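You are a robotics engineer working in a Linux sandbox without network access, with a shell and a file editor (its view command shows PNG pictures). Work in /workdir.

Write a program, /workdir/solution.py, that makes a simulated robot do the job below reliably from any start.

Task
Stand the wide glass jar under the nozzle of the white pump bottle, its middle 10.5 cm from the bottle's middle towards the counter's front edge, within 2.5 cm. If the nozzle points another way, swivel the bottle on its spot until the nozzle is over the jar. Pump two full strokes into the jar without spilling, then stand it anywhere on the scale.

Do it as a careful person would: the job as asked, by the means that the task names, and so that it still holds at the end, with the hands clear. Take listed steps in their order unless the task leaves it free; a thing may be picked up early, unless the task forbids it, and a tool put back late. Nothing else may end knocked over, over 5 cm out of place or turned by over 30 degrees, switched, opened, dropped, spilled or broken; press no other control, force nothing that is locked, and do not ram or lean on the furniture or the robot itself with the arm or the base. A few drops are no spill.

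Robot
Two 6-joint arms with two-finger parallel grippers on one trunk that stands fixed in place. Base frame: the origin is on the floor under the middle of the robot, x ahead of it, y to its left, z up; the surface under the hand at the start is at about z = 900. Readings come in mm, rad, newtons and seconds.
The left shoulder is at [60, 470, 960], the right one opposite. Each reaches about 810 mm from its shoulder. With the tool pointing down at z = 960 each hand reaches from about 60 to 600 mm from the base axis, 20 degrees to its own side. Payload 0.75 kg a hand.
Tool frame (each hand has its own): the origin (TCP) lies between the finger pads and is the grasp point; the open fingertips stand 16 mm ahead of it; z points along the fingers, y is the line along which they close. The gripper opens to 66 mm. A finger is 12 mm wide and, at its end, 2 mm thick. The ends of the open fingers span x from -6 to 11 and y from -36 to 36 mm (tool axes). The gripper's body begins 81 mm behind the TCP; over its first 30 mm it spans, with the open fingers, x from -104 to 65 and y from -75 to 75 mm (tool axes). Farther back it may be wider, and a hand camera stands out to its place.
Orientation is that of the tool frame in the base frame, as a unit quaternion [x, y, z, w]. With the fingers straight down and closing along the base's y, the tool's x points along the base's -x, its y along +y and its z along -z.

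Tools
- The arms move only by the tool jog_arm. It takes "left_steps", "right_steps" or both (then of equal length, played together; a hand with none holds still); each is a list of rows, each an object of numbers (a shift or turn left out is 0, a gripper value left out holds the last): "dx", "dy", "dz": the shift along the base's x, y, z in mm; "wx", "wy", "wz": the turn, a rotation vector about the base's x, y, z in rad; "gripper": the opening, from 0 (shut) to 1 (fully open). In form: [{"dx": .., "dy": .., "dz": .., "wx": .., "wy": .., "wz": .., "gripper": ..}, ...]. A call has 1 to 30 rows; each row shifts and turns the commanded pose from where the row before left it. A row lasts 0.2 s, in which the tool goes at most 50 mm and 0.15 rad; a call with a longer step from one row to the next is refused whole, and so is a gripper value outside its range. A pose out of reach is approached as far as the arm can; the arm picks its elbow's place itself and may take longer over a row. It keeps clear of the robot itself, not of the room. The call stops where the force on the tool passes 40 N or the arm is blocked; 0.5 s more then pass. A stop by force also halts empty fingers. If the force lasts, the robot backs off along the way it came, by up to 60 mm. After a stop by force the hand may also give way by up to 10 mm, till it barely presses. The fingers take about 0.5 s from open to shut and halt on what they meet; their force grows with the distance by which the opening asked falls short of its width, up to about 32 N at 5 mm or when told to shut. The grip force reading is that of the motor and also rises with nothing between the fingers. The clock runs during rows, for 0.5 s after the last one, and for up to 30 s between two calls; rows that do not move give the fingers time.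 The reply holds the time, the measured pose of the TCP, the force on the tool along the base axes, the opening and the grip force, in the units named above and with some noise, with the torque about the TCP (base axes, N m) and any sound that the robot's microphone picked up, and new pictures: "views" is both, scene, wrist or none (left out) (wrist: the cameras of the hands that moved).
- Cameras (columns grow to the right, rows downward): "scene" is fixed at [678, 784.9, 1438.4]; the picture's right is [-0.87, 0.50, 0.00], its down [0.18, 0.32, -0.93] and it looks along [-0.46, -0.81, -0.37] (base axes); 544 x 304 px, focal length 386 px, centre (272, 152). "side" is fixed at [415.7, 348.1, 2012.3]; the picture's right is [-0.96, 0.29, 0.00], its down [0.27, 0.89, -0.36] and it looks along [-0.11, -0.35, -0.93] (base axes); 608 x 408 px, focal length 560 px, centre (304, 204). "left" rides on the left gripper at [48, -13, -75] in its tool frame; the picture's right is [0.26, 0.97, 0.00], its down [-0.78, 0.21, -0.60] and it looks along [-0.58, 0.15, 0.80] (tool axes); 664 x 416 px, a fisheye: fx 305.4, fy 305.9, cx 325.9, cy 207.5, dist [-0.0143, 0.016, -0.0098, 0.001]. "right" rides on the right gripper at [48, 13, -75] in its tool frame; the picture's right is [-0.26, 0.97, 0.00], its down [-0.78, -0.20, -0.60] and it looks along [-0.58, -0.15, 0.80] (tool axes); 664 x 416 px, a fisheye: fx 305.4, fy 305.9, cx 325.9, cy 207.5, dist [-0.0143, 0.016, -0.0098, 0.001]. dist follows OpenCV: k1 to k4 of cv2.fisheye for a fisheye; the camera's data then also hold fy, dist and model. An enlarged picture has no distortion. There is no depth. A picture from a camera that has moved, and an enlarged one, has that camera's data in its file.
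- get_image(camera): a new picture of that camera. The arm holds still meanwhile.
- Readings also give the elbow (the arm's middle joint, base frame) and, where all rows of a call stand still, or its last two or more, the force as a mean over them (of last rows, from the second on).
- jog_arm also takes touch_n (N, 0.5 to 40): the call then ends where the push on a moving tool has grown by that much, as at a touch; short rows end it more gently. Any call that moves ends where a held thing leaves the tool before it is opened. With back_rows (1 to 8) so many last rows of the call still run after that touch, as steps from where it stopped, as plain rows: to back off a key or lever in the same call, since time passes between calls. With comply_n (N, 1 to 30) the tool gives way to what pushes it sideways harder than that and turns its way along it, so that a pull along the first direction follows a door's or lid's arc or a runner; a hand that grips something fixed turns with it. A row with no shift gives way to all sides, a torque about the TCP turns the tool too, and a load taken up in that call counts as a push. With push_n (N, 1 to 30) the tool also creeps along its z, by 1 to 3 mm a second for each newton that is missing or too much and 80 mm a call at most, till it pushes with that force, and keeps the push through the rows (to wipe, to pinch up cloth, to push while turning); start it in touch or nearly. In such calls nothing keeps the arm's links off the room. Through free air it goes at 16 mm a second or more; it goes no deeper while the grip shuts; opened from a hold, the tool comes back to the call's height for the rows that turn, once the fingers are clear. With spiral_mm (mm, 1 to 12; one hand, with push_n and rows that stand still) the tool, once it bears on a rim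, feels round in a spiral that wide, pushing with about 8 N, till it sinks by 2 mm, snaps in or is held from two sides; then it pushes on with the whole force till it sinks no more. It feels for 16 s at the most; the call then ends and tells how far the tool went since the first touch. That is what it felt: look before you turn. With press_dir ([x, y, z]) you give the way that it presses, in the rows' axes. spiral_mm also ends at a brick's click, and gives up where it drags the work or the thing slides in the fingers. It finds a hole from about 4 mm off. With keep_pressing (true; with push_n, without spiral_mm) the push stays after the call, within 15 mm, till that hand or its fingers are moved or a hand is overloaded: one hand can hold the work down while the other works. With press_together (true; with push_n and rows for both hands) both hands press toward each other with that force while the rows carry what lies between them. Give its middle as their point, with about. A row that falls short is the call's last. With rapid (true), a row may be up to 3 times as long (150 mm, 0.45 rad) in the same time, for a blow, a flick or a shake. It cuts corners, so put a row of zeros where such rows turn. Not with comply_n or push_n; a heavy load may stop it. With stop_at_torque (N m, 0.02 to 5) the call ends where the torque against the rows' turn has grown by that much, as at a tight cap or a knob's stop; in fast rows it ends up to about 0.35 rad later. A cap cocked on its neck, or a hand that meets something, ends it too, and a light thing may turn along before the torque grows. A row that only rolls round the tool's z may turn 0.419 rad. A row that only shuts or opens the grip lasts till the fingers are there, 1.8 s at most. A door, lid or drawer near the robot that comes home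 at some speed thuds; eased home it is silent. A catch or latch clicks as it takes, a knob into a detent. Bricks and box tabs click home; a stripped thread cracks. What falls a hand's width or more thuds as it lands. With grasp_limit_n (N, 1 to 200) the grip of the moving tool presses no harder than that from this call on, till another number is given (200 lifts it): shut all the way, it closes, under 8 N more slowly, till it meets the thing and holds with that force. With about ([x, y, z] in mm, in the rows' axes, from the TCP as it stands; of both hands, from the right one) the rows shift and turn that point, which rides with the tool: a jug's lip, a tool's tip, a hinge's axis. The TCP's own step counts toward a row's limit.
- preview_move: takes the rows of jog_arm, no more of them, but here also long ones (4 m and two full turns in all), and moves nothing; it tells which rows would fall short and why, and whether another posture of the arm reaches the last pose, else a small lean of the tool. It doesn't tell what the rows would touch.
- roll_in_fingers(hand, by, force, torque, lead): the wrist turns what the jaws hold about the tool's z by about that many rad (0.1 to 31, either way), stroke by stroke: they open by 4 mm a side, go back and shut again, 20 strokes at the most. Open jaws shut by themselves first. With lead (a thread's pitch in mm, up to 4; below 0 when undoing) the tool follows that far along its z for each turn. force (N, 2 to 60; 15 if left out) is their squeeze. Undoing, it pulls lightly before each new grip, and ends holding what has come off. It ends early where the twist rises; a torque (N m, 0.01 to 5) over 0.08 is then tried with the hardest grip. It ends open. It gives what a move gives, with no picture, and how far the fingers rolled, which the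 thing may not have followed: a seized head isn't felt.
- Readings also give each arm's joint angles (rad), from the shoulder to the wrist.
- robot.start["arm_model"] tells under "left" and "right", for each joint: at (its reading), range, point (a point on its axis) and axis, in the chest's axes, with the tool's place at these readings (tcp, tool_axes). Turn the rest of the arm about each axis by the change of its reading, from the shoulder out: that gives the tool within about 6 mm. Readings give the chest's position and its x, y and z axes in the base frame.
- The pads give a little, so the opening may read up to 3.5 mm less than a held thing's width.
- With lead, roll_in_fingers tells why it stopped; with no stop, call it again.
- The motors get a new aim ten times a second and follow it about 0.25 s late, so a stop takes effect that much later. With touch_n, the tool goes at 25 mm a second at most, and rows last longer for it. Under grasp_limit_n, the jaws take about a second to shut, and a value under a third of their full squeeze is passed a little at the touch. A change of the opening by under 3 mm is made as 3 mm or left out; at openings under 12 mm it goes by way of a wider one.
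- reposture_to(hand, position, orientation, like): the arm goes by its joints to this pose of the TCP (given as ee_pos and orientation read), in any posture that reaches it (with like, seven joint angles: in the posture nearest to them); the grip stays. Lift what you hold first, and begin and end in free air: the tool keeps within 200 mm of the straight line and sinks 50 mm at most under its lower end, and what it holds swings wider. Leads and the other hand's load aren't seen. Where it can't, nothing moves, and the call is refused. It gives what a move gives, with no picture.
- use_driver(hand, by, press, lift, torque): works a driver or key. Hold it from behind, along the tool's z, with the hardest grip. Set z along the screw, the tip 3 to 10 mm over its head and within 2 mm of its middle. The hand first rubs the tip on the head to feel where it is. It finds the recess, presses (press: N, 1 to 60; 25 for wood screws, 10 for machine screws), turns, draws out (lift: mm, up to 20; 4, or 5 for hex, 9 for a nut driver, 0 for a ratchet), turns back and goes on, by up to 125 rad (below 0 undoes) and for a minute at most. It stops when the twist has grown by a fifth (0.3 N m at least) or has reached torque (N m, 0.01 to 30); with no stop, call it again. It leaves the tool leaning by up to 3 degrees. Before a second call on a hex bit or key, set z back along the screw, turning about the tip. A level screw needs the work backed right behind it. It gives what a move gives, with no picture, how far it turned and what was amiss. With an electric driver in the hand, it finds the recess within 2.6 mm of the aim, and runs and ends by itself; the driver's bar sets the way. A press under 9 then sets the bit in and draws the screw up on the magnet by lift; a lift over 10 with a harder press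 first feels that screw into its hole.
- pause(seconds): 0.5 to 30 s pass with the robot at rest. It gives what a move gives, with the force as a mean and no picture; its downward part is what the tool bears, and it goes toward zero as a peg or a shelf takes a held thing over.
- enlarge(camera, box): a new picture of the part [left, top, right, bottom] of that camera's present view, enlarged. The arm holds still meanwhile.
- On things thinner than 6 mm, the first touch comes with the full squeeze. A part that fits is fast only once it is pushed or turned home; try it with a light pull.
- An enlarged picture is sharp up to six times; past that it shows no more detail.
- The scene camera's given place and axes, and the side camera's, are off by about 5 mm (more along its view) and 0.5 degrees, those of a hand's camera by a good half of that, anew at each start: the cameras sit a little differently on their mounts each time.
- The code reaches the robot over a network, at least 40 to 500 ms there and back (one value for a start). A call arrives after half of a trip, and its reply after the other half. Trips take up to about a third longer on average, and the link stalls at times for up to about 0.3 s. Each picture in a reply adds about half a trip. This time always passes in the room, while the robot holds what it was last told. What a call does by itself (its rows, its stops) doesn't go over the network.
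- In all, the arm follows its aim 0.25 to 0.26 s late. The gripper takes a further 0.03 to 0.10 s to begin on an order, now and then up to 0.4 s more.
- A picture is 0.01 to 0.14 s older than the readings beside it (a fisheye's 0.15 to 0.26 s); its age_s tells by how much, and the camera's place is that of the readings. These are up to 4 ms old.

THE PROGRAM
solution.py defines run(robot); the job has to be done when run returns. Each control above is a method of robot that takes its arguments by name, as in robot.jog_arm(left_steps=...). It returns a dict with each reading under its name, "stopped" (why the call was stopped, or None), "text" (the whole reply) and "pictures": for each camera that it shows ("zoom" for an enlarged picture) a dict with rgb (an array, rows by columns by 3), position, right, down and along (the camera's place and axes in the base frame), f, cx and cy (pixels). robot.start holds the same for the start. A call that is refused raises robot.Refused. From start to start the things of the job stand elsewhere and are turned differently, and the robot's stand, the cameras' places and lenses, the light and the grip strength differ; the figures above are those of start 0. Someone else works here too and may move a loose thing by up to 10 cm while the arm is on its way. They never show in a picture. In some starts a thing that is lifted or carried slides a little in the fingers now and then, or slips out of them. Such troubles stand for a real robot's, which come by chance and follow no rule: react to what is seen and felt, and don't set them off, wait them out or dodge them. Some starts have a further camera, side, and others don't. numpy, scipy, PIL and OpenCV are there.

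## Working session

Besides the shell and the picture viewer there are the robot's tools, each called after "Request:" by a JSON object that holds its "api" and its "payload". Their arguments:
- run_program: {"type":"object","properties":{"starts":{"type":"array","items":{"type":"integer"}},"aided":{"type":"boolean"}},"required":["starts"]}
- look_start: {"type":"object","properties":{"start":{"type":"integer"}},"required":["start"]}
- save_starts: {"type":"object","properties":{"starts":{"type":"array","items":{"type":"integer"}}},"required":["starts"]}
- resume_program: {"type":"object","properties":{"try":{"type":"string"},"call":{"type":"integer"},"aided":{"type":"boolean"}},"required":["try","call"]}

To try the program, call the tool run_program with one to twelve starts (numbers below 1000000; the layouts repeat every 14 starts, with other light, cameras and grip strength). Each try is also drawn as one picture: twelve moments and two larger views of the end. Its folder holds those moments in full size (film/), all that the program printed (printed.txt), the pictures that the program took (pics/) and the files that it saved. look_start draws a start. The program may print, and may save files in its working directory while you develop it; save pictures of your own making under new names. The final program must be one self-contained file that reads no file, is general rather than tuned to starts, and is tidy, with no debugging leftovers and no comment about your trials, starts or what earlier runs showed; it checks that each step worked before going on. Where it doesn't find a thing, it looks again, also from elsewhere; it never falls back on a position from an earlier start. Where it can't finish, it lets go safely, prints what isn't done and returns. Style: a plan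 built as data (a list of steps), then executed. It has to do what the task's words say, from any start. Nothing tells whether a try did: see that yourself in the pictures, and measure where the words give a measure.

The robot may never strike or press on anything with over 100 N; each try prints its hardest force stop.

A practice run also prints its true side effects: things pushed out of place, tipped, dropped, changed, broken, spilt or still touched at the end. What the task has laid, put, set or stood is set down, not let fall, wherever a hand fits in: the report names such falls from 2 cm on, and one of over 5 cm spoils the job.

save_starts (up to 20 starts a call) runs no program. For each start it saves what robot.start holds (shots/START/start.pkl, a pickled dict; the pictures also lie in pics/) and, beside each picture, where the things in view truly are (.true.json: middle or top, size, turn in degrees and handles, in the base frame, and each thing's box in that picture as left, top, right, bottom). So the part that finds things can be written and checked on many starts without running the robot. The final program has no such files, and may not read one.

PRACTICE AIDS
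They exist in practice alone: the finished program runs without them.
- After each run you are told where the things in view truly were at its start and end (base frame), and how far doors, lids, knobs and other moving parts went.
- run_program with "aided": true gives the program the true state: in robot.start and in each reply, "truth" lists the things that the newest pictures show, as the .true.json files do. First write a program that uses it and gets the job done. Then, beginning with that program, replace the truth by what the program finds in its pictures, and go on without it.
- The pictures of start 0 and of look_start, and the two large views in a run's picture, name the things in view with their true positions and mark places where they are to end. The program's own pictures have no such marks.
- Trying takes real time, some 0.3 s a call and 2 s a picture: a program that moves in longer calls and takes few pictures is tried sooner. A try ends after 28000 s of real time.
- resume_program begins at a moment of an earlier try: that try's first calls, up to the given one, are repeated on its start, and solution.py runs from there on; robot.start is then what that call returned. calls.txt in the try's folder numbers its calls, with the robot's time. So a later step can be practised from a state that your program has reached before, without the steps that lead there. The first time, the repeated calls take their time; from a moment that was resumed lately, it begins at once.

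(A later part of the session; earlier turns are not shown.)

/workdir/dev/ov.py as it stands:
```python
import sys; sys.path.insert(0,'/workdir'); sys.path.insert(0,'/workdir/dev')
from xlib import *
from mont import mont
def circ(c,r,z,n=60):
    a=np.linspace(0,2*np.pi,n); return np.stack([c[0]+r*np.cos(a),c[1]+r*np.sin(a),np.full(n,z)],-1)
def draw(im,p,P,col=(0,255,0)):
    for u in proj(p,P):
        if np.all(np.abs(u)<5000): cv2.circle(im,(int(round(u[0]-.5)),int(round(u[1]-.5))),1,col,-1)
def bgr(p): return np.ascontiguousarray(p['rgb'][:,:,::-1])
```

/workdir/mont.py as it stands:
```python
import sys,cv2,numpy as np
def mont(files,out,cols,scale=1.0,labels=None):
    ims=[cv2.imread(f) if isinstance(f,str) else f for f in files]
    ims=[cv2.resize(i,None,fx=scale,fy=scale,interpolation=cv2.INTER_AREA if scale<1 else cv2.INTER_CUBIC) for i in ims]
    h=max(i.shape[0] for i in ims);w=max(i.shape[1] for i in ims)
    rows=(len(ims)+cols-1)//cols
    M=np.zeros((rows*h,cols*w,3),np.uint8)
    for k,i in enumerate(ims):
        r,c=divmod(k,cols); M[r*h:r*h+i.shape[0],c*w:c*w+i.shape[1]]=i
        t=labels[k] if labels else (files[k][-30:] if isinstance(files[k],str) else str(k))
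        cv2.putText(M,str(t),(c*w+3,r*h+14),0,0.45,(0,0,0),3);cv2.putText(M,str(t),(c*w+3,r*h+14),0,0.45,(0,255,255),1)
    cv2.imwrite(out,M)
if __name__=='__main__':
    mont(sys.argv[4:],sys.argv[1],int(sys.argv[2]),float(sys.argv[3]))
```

```bash
cd /workdir; cat $(ls -d runs/* | tail -1)/printed.txt
```

```text
pre        t=3.0 r cmd [ 282.7 -172.3 1064. ] err [-1.  -2.1  2. ] rot [ 0.5 -0.2 -0.6] F [1.1, -0.8, 5.8] w 45.9 0.0 
  fix      t=3.8 r cmd [ 283.7 -170.1 1062.1] err [-2.5 -1.1 -1.2] rot [ 0.4 -0.1  0.1] F [-5.7, -6.6, -4.0] w 45.9 0.1 
  fix      t=4.6 r cmd [ 285.2 -171.2 1065.2] err [-2.7 -1.  -3.2] rot [0.2 0.2 0.4] F [-7.2, -7.0, -8.0] w 45.9 0.1 
      truth jar [290.0, -127.0, 957.0] 0 pump [[528.0, 24.0, 1126.0]] -0.0
      truth jar [290.0, -127.0, 957.0] 0 pump [[528.0, 24.0, 1126.0]] -0.0
pre2       t=6.0 r cmd [ 250.6 -124.  1042.4] err [-1.5 -4.1 -2.1] rot [-0.5  0.1 -0.2] F [-4.0, -11.1, -3.9] w 45.9 0.1 
  fix      t=6.8 r cmd [ 252.1 -120.  1041.2] err [-1.9 -3.6 -2.3] rot [-0.4  0.  -0.3] F [-4.2, -10.0, -2.5] w 45.9 0.0 
      truth jar [290.0, -127.0, 957.0] 0 pump [[528.0, 24.0, 1126.0]] -0.0
in         t=8.3 r cmd [ 262.4 -105.1 1008.3] err [-3.5  0.6  3.1] rot [ 0.6 -0.3  0.2] F [-1.2, 0.2, 6.6] w 45.9 0.0 
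  fix      t=9.1 r cmd [ 266.  -105.6 1002.9] err [-3.2 -0.1  0.8] rot [ 0.2 -0.3  0.1] F [-4.5, -4.6, -0.5] w 45.9 0.1 
      truth jar [290.0, -127.0, 957.0] 0 pump [[528.0, 24.0, 1126.0]] -0.0
shut       t=10.9 r cmd [ 266.  -105.6 1002.9] err [-2.9 -0.3 -0.4] rot [ 0.2 -0.1  0. ] F [-0.8, -0.2, 3.0] w 4.1 28.8 
      truth jar [296.0, -119.0, 965.0] 13 pump [[528.0, 24.0, 1126.0]] -0.0
lift       t=12.5 r cmd [ 266.  -105.6 1032.9] err [ -3.   -1.9 -19.4] rot [-1.8  1.1 -0.1] F [-0.2, 1.5, -11.6] w 4.1 29.4 
      truth jar [295.0, -122.0, 976.0] 13 pump [[528.0, 24.0, 1126.0]] -0.0
carry      t=14.9 r cmd [ 361.4    0.9 1045.4] err [-5.  -1.9 -8.8] rot [-0.6  0.6 -0. ] F [-10.1, -15.0, -7.4] w 4.1 29.1 
  fix      t=15.7 r cmd [ 366.5    2.9 1034.8] err [-3.1 -0.2 -3.8] rot [-0.4  0.5 -0.4] F [0.1, 2.1, 5.3] w 4.1 29.2 
  fix      t=16.5 r cmd [ 364.5    1.1 1029.8] err [-2.5 -0.3 -9.1] rot [-0.7  0.5 -0.2] F [2.7, 5.3, 3.9] w 4.1 29.0 
  fix      t=17.3 r cmd [ 364.     1.3 1035.1] err [ -2.5  -1.  -15.2] rot [-1.2  0.7 -0.1] F [1.7, 4.2, 0.8] w 4.1 29.1 
      truth jar [395.0, -14.0, 983.0] 14 pump [[528.0, 24.0, 1126.0]] -0.0
under      t=19.2 r cmd [ 396.4   45.9 1041.2] err [ -4.4  -1.7 -10.1] rot [-0.5  0.6 -0.1] F [-14.9, -19.7, -9.8] w 4.1 28.8 
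  fix      t=20.1 r cmd [ 400.9   47.7 1036.1] err [-5.2 -1.8 -7.1] rot [-0.8  0.9 -0.1] F [-6.9, -7.7, 0.3] w 4.1 29.1 
  fix      t=20.9 r cmd [ 401.6   47.7 1033.1] err [-5.  -0.2 -8.8] rot [-0.5  1.  -0.1] F [2.6, 6.0, 4.5] w 4.1 28.7 
      truth jar [430.0, 33.0, 986.0] 13 pump [[528.0, 24.0, 1126.0]] -0.0
down       t=22.4 r cmd [ 401.6   47.7 1024.1] err [-4.7  0.9 -4.5] rot [-0.2  0.7 -0.2] F [0.9, 4.8, 5.8] w 4.1 29.4 
down       t=23.6 r cmd [ 401.6   47.7 1015.1] err [-5.1 -0.  -7.4] rot [-0.4  0.6 -0.3] F [3.0, 6.2, 4.0] w 4.1 29.5 
down       t=24.7 r cmd [ 401.6   47.7 1006.1] err [-4.8  0.9 -3.8] rot [-0.1  0.4 -0.2] F [5.7, 10.2, 12.5] w 4.1 29.4 
down       t=25.9 r cmd [401.6  47.7 997.1] err [-5.2  1.4  5. ] rot [ 0.6 -0.  -0.2] F [4.3, 10.5, 17.0] w 4.1 28.8 
down       t=27.1 r cmd [401.6  47.7 988.1] err [-6.   0.9 13.8] rot [ 1.4 -0.6 -0.1] F [1.0, 5.9, 20.9] w 4.1 28.9 
      truth jar [429.0, 34.0, 965.0] 15 pump [[529.0, 24.0, 1126.0]] -0.0
open       t=28.8 r cmd [401.6  47.7 988.1] err [-3.4 -0.4  2.7] rot [ 0.7 -0.4  0.2] F [0.9, 2.8, 9.3] w 33.0 0.1 
      truth jar [433.0, 28.0, 964.0] 11 pump [[529.0, 24.0, 1126.0]] -0.0
out        t=30.9 r cmd [ 380.9   14.5 1046.2] err [  0.1   2.6 -23.7] rot [-1.5  1.2  0.1] F [8.7, 13.9, -1.4] w 33.3 0.1 
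      truth jar [432.0, 27.0, 964.0] 11 pump [[529.0, 24.0, 1126.0]] -0.0
away       t=34.1 r cmd [ 300. -300. 1130.] err [ 0.2  3.5 -2.7] rot [-0.1  0.5  0.2] F [9.0, 6.3, 5.9] w 33.0 0.0 
      truth jar [434.0, 41.0, 957.0] 0 pump [[529.0, 24.0, 1126.0]] -0.0
via        t=37.0 l cmd [ 330.  330. 1220.] err [ 2.2  0.7 -3.3] rot [0.3 0.9 0.2] F [9.6, -2.2, 11.6] w 7.5 0.2 
      truth jar [434.0, 41.0, 957.0] 0 pump [[529.0, 24.0, 1126.0]] -0.0
prepump    t=39.9 l cmd [ 488.2   61.9 1180.3] err [-0.6  4.9 -7. ] rot [0.5 1.  0. ] F [-11.0, 11.8, -7.3] w 7.5 0.0 
  fix      t=40.7 l cmd [ 488.8   57.1 1184. ] err [ 0.   2.1 -6.9] rot [0.4 0.7 0.1] F [-11.4, 13.2, -6.9] w 7.5 0.1 
      truth jar [434.0, 41.0, 957.0] 0 pump [[529.0, 24.0, 1126.0]] -0.0
over       t=42.2 l cmd [ 531.6   20.6 1163.9] err [-1.4 -0.7 -8.6] rot [ 0.2  0.5 -0.1] F [-16.0, 14.1, -9.1] w 7.5 0.1 
      truth jar [434.0, 41.0, 957.0] 0 pump [[529.0, 24.0, 1126.0]] -0.0
press      t=43.5 l cmd [ 531.6   20.6 1155.9] err [-0.5 -1.4 -2. ] rot [-0.1  0.2 -0.1] F [3.2, -3.8, 8.0] w 7.5 0.1 
      truth jar [434.0, 41.0, 957.0] 0 pump [[529.0, 24.0, 1126.0]] -0.0
press      t=44.6 l cmd [ 531.6   20.6 1147.9] err [-0.  -2.2 -0.7] rot [-0.1  0.1 -0.1] F [2.7, -2.9, 7.6] w 7.5 0.2 
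      truth jar [434.0, 41.0, 957.0] 0 pump [[529.0, 24.0, 1126.0]] -0.0
press      t=45.7 l cmd [ 531.6   20.6 1139.9] err [ 0.4 -2.1 -1.7] rot [-0.1  0.1 -0.1] F [5.0, -3.4, 8.1] w 7.5 0.0 
      truth jar [434.0, 41.0, 957.0] 0 pump [[529.0, 24.0, 1125.0]] 1.2
press      t=46.8 l cmd [ 531.6   20.6 1131.9] err [ 0.7 -2.4  1.4] rot [-0.2 -0.2 -0.1] F [5.3, -7.5, 10.9] w 7.5 0.1 
      truth jar [434.0, 41.0, 957.0] 0 pump [[530.0, 24.0, 1120.0]] 6.0
press      t=47.9 l cmd [ 531.6   20.6 1123.9] err [ 1.  -2.6  4.9] rot [-0.7 -0.7 -0.1] F [9.5, -11.6, 14.0] w 7.1 0.1 
      truth jar [434.0, 41.0, 957.0] 0 pump [[530.0, 23.0, 1116.0]] 10.4
press      t=49.0 l cmd [ 531.6   20.6 1115.9] err [ 1.  -2.6 10.4] rot [-1.1 -1.2 -0.1] F [10.3, -8.2, 15.0] w 7.1 0.1 
      truth jar [434.0, 41.0, 957.0] 0 pump [[530.0, 24.0, 1113.0]] 12.7
press      t=50.1 l cmd [ 531.6   20.6 1107.9] err [ 0.4 -2.4 16.5] rot [-1.4 -1.7 -0.2] F [9.0, -8.9, 16.6] w 7.1 0.0 
      truth jar [434.0, 41.0, 957.0] 0 pump [[530.0, 24.0, 1112.0]] 14.5
press      t=51.2 l cmd [ 531.6   20.6 1099.9] err [ 0.2 -2.1 22.3] rot [-1.9 -2.2 -0.1] F [10.1, -9.4, 19.3] w 7.1 0.1 
      truth jar [434.0, 41.0, 957.0] 0 pump [[529.0, 24.0, 1109.0]] 16.6
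press      t=52.3 l cmd [ 531.6   20.6 1091.9] err [-0.4 -1.3 27.5] rot [-2.3 -2.9 -0.2] F [17.1, -15.2, 21.2] w 7.1 0.0 
      truth jar [434.0, 41.0, 957.0] 0 pump [[529.0, 24.0, 1106.0]] 19.6
press      t=53.4 l cmd [ 531.6   20.6 1083.9] err [-0.4 -1.8 34.6] rot [-2.9 -3.5 -0.1] F [15.1, -13.6, 23.5] w 7.1 0.1 
      truth jar [434.0, 41.0, 957.0] 0 pump [[529.0, 24.0, 1106.0]] 20.0
      truth jar [434.0, 41.0, 957.0] 0 pump [[529.0, 24.0, 1106.0]] 20.0
up         t=56.1 l cmd [ 531.6   20.6 1173.9] err [-0.2 -2.3 -8.3] rot [ 0.2  0.4 -0.1] F [-16.6, 15.1, -10.2] w 7.5 0.0 
      truth jar [434.0, 41.0, 957.0] 0 pump [[529.0, 24.0, 1126.0]] -0.0
push       t=60.0 l cmd [ 531.6   20.6 1173.9] err [  0.4  -2.7 -54.5] rot [-2.3 -2.7 -0.3] F [15.8, -14.6, 20.8] w 7.1 0.1 
time: 60.0
left_ee_pos: [532.0, 17.9, 1119.4]
left_orientation: [0.304, 0.752, -0.217, 0.543]
left_contact_force: [15.8, -14.6, 20.8]
left_mean force: [8.11, -8.18, 12.68]
left_ft_torque: [0.22, 0.22, -0.04]
left_width: 7.1
left_finger_force: 0.1
left_joint angles: [0.764, 0.377, 0.0, 1.307, -0.002, 0.208, -0.003]
left_elbow: [180.1, 355.1, 1217.0]
right_ee_pos: [297.7, -298.9, 1127.3]
right_orientation: [-0.464, 0.834, 0.147, 0.261]
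right_contact_force: [3.4, 0.7, 0.5]
right_mean force: [3.74, 1.8, 0.42]
right_ft_torque: [-0.01, -0.11, -0.06]
right_width: 33.0
right_finger_force: 0.2
right_joint angles: [0.394, -0.543, 0.0, 1.967, 0.361, 1.227, -0.66]
right_elbow: [-36.1, -510.1, 1248.0]
left joints allow a turn about the tool's z of: [2.967, -3.142]
chest position: [-0.2, -0.3, 960.1]
chest axes: [[1.0, 0.0, 0.0001], [0.0, 1.0, 0.0002], [-0.0001, -0.0002, 1.0]]
      truth jar [434.0, 41.0, 957.0] 0 pump [[529.0, 24.0, 1107.0]] 19.3
up         t=61.8 l cmd [ 531.6   20.6 1223.9] err [ -0.4  -1.6 -85.9] rot [-0.  0. -0.] F [-12.2, 13.7, -5.5] w 7.5 0.1 
      truth jar [434.0, 41.0, 957.0] 0 pump [[529.0, 24.0, 1124.0]] 1.8
```

```bash
cd /workdir; cat > dev/sheet.py <<'E'
from ov import *
import glob
def sheet(run,cams,out,cols=3,scale=1,sel=None):
    L=pickle.load(open(glob.glob(f'runs/{run}*/log.pkl')[0],'rb')); ims=[];lab=[];t=''
    for i,(tag,r) in enumerate(L):
        if tag.strip() not in('','img','fix'): t=tag
        for c in cams:
            if c in r['pictures'] and i>0: ims.append(bgr(r['pictures'][c])); lab.append(f'{len(ims)-1} {i} {t} {c}')
    if sel: ims=[ims[i] for i in sel]; lab=[lab[i] for i in sel]
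    print(len(ims)); mont(ims,out,cols,scale,lab)
if __name__=='__main__':
    a=sys.argv; sheet(a[1],a[2].split(','),a[3],int(a[4]),float(a[5]),eval(a[6]) if len(a)>6 else None)
E
python3 dev/sheet.py 006 zoom v/a.png 3 1; python3 dev/sheet.py 006 right,left v/b.png 4 0.75
```

```text
11
14
```

View /workdir/v/a.png

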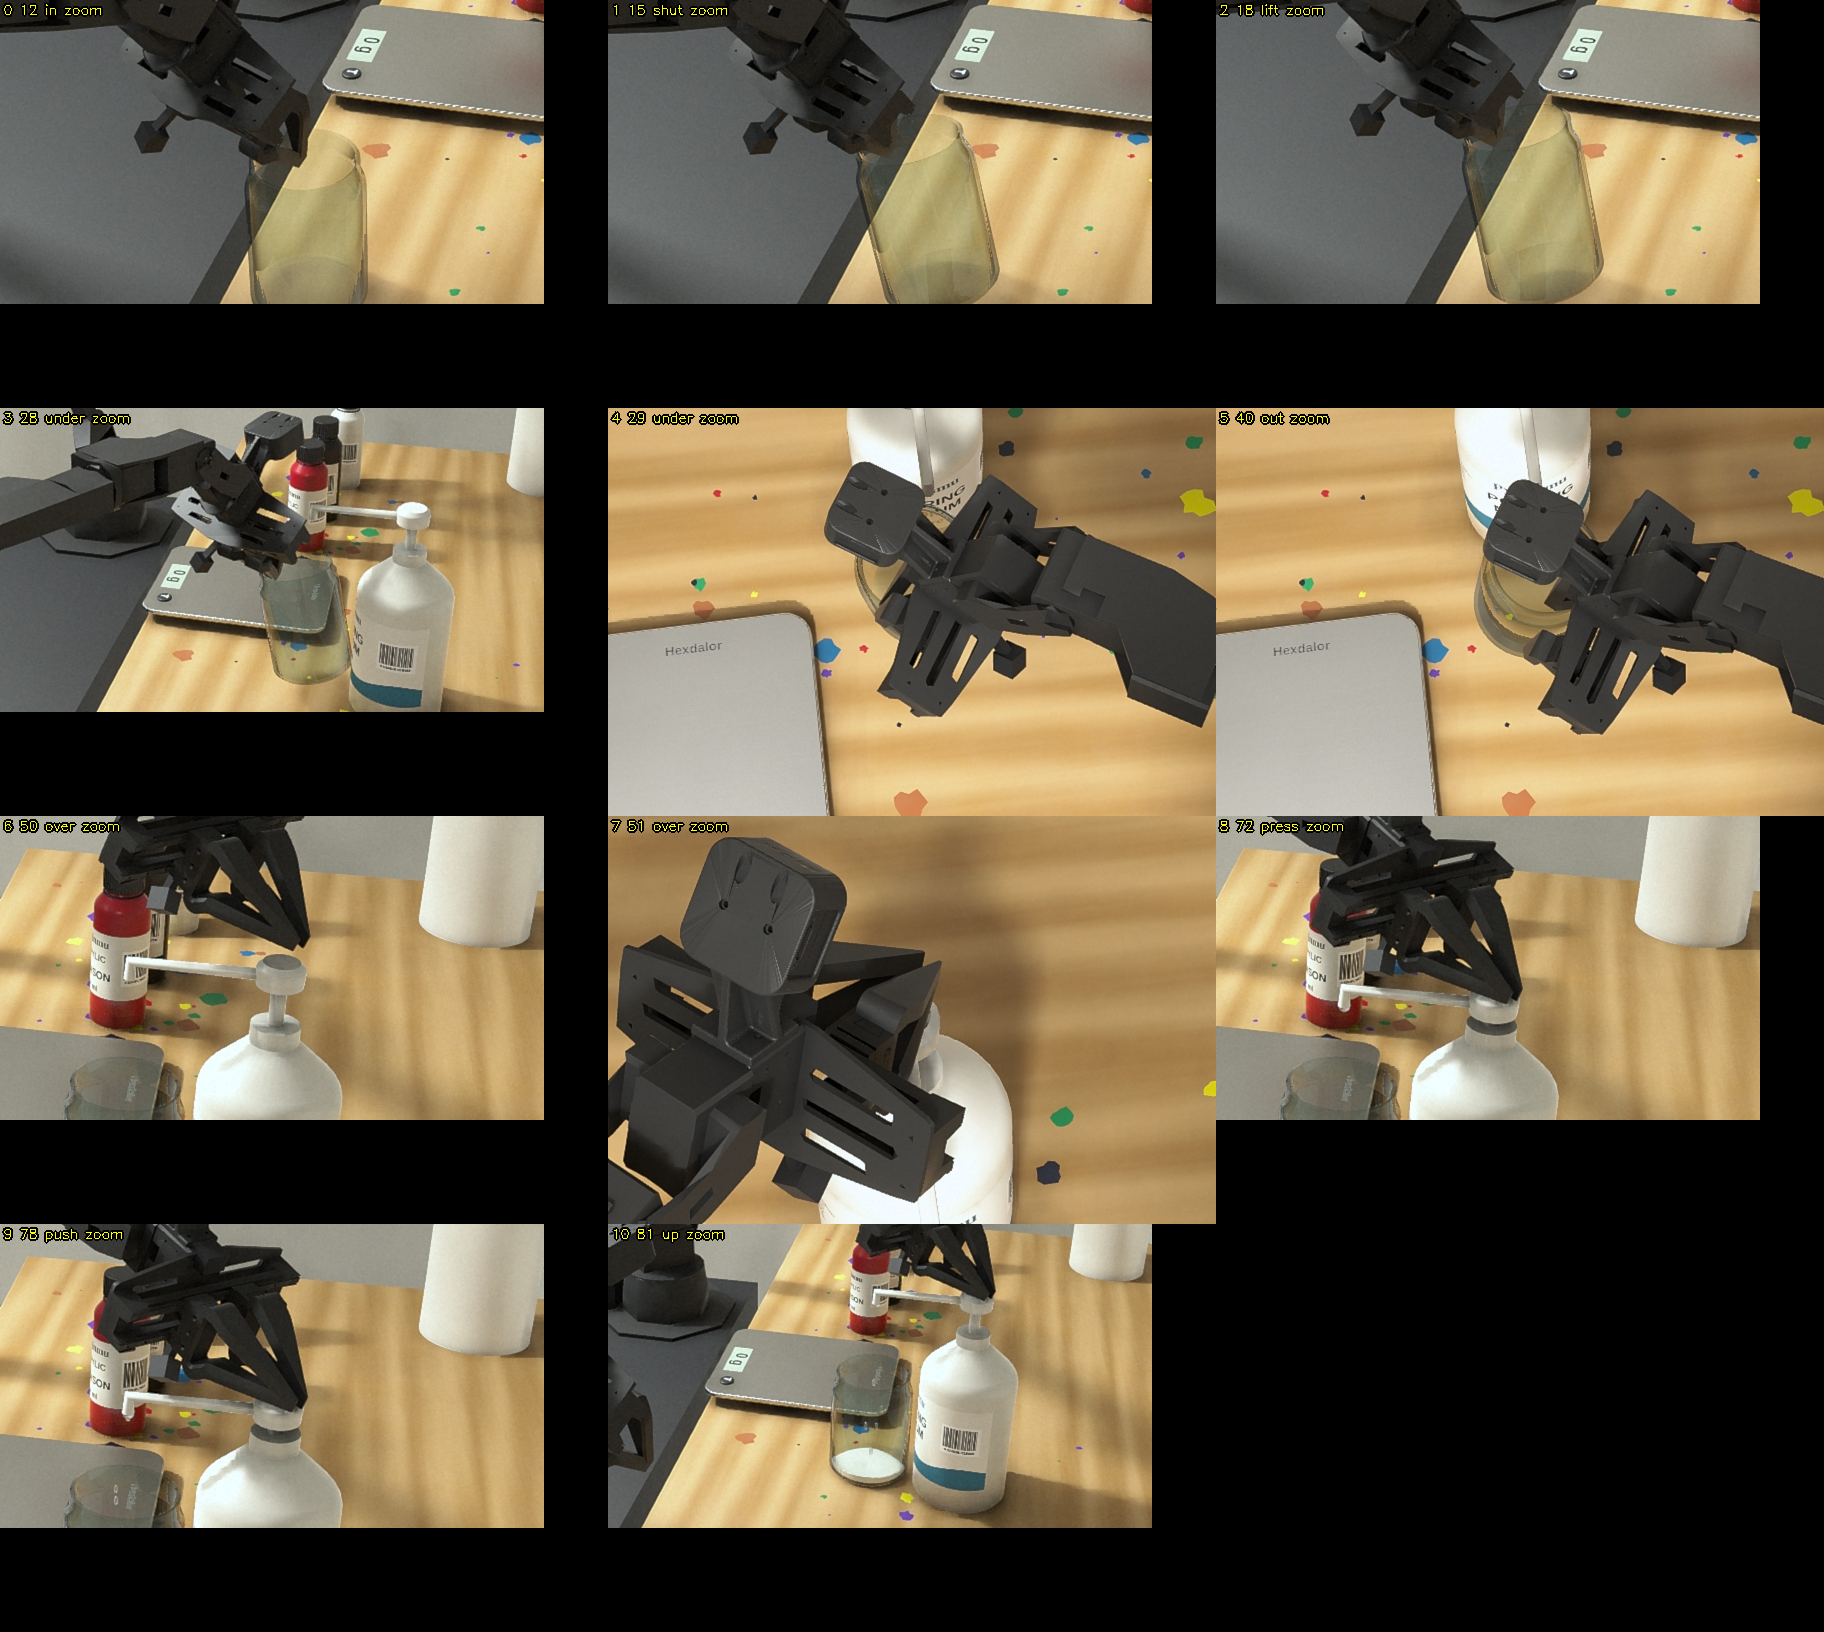

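View /workdir/v/b.png

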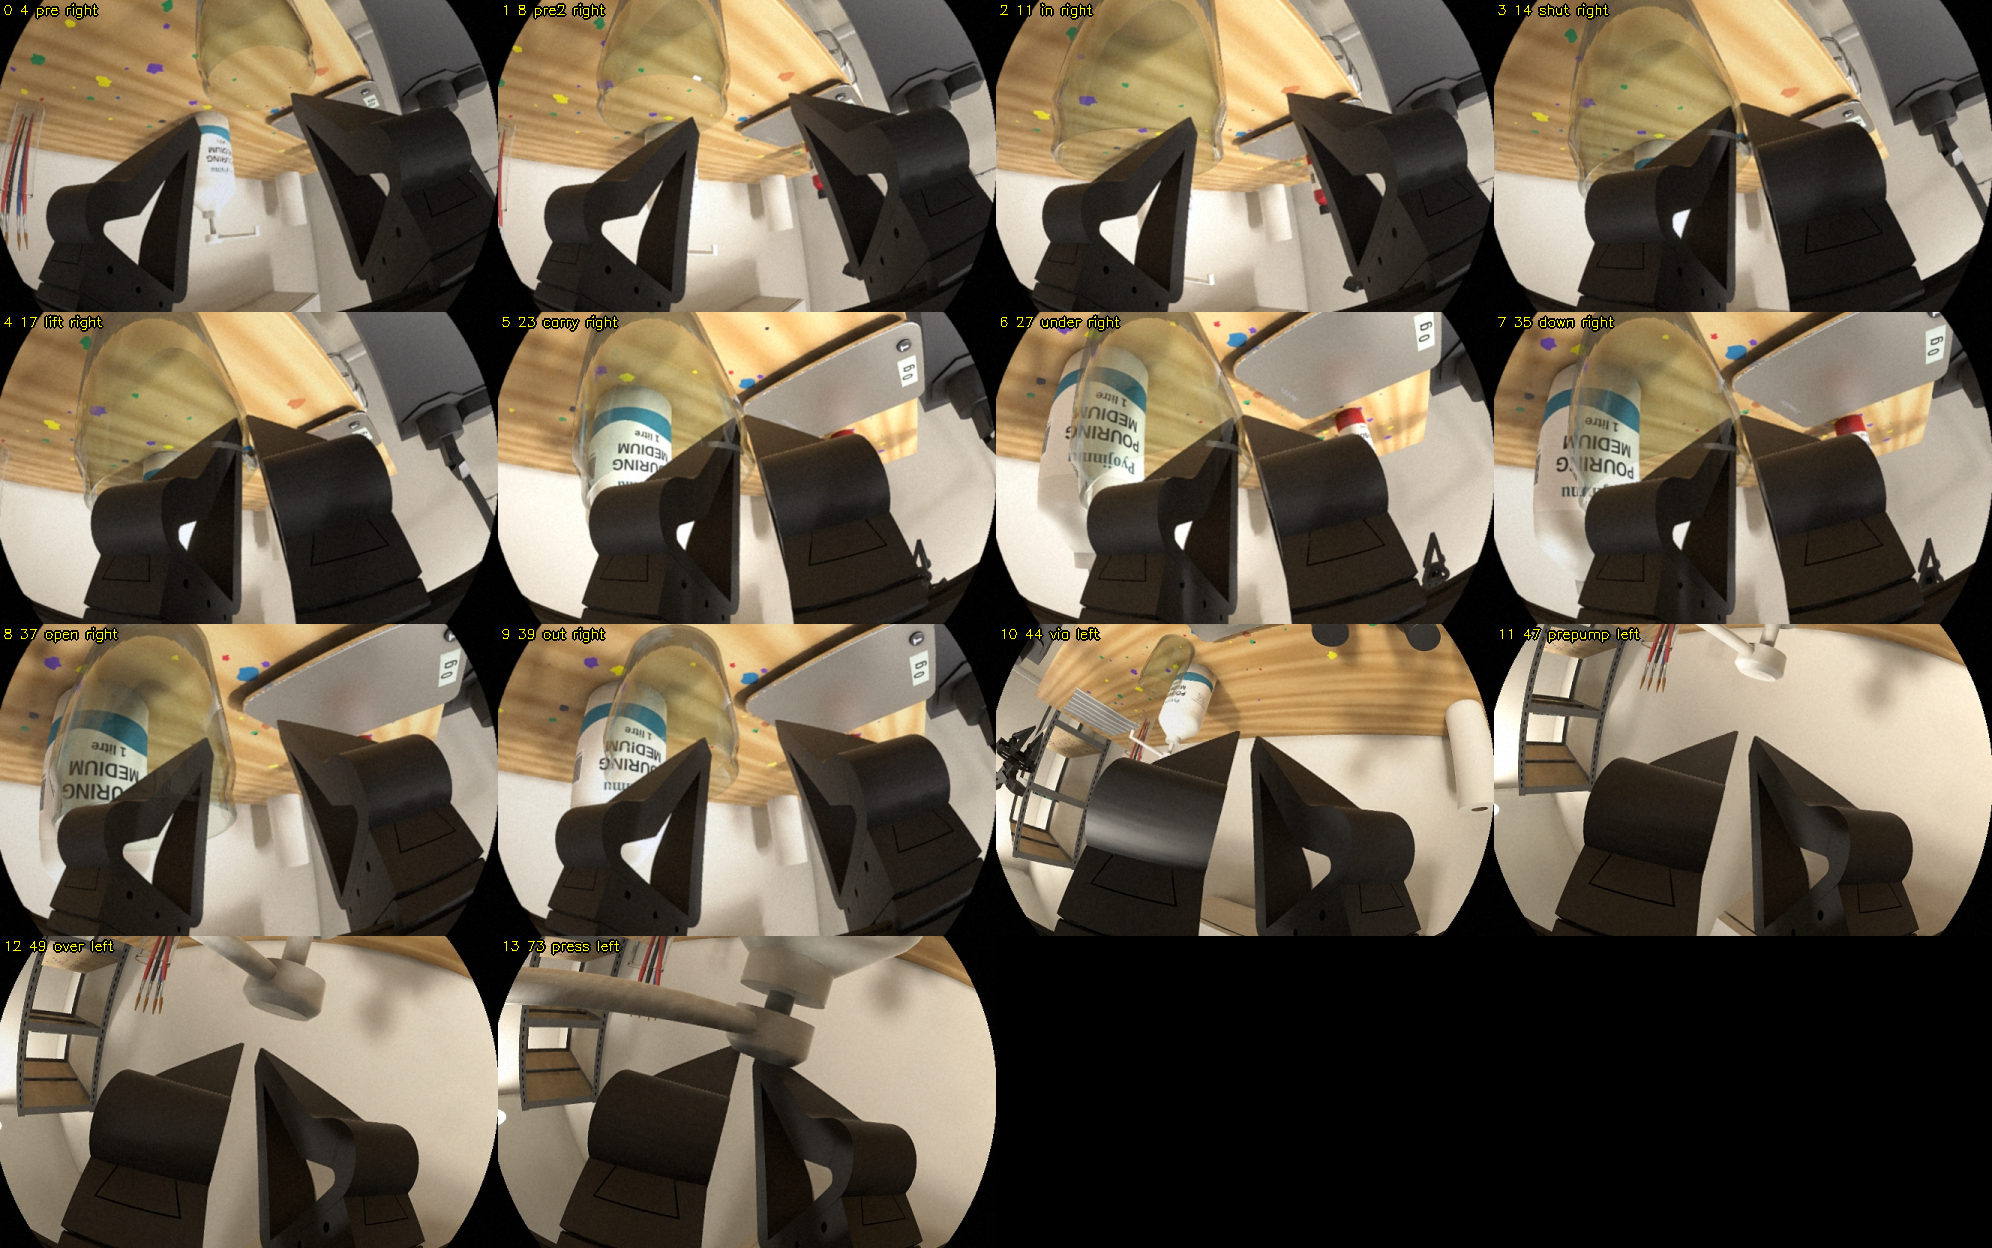

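```bash
cd /workdir; cat > dev/t6.py <<'E'
from ov import *
import os
# fingertip variation and wood colour statistics
S=sorted(int(x) for x in os.listdir('shots'))
ims=[]
for s in S[:24]:
    d=pickle.load(open(f'shots/{s}/start.pkl','rb')); p=d['pictures']['right']
    P=np.array(d['right_ee_pos']);R=Rot.from_quat(d['right_orientation']).as_matrix()
    im=bgr(p)
    draw(im,p,np.array([P+R@v for v in ([6,33,16],[-6,33,16],[6,-33,16],[-6,-33,16])]))
    ims.append(im[0:230,200:664]); print(s,(R.T@(p['position']-P)).round(1),p['f'],p['fy'],p['cx'],p['cy'],p['rgb'].shape)
mont(ims,'v/a.png',4,1)
L=pickle.load(open('runs/006_start2/log.pkl','rb'))
for tag,r in L[10:20]:
    print(tag,list(r['pictures']),[t['centre'] for t in r.get('truth',[]) if 'jar' in t['name']])
E
python3 dev/t6.py
```

```text
0 [ 47.4  12.1 -73.9] 305.4 305.9 325.9 207.5 (416, 664, 3)
1 [ 49.7  12.8 -74.1] 305.4 305.9 325.9 207.5 (416, 664, 3)
2 [ 48.7  14.1 -74.2] 305.4 305.9 325.9 207.5 (416, 664, 3)
3 [ 47.7  12.  -74.2] 305.4 305.9 325.9 207.5 (416, 664, 3)
4 [ 47.2  13.2 -74.2] 305.4 305.9 325.9 207.5 (416, 664, 3)
5 [ 48.2  13.7 -73.9] 305.4 305.9 325.9 207.5 (416, 664, 3)
6 [ 47.1  13.  -74. ] 305.4 305.9 325.9 207.5 (416, 664, 3)
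7 [ 49.1  13.4 -74.2] 305.4 305.9 325.9 207.5 (416, 664, 3)
8 [ 46.9  12.5 -73.8] 305.4 305.9 325.9 207.5 (416, 664, 3)
9 [ 49.1  12.5 -74.1] 305.4 305.9 325.9 207.5 (416, 664, 3)
10 [ 48.9  11.8 -74. ] 305.4 305.9 325.9 207.5 (416, 664, 3)
11 [ 47.5  12.3 -74.3] 305.4 305.9 325.9 207.5 (416, 664, 3)
12 [ 48.9  12.  -73.9] 305.4 305.9 325.9 207.5 (416, 664, 3)
13 [ 48.2  11.8 -74.5] 305.4 305.9 325.9 207.5 (416, 664, 3)
14 [ 49.6  12.1 -74.1] 305.4 305.9 325.9 207.5 (416, 664, 3)
15 [ 49.3  13.5 -74. ] 305.4 305.9 325.9 207.5 (416, 664, 3)
16 [ 48.7  11.6 -74.2] 305.4 305.9 325.9 207.5 (416, 664, 3)
17 [ 47.3  13.2 -74. ] 305.4 305.9 325.9 207.5 (416, 664, 3)
18 [ 48.8  11.9 -74.2] 305.4 305.9 325.9 207.5 (416, 664, 3)
19 [ 48.4  13.5 -74.3] 305.4 305.9 325.9 207.5 (416, 664, 3)
20 [ 47.1  12.5 -74.2] 305.4 305.9 325.9 207.5 (416, 664, 3)
21 [ 47.4  13.9 -74. ] 305.4 305.9 325.9 207.5 (416, 664, 3)
22 [ 48.   11.3 -73.8] 305.4 305.9 325.9 207.5 (416, 664, 3)
23 [ 49.3  13.3 -74.2] 305.4 305.9 325.9 207.5 (416, 664, 3)
  fix [] [[290.0, -127.0, 957.0]]
img ['right'] [[290.0, -127.0, 957.0]]
 ['zoom'] [[290.0, -127.0, 957.0]]
shut [] [[296.0, -119.0, 966.0]]
img ['right'] [[296.0, -119.0, 965.0]]
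 ['zoom'] [[296.0, -119.0, 965.0]]
lift [] [[295.0, -122.0, 976.0]]
img ['right'] [[295.0, -122.0, 976.0]]
 ['zoom'] [[295.0, -123.0, 976.0]]
carry [] [[390.0, -16.0, 999.0]]
```

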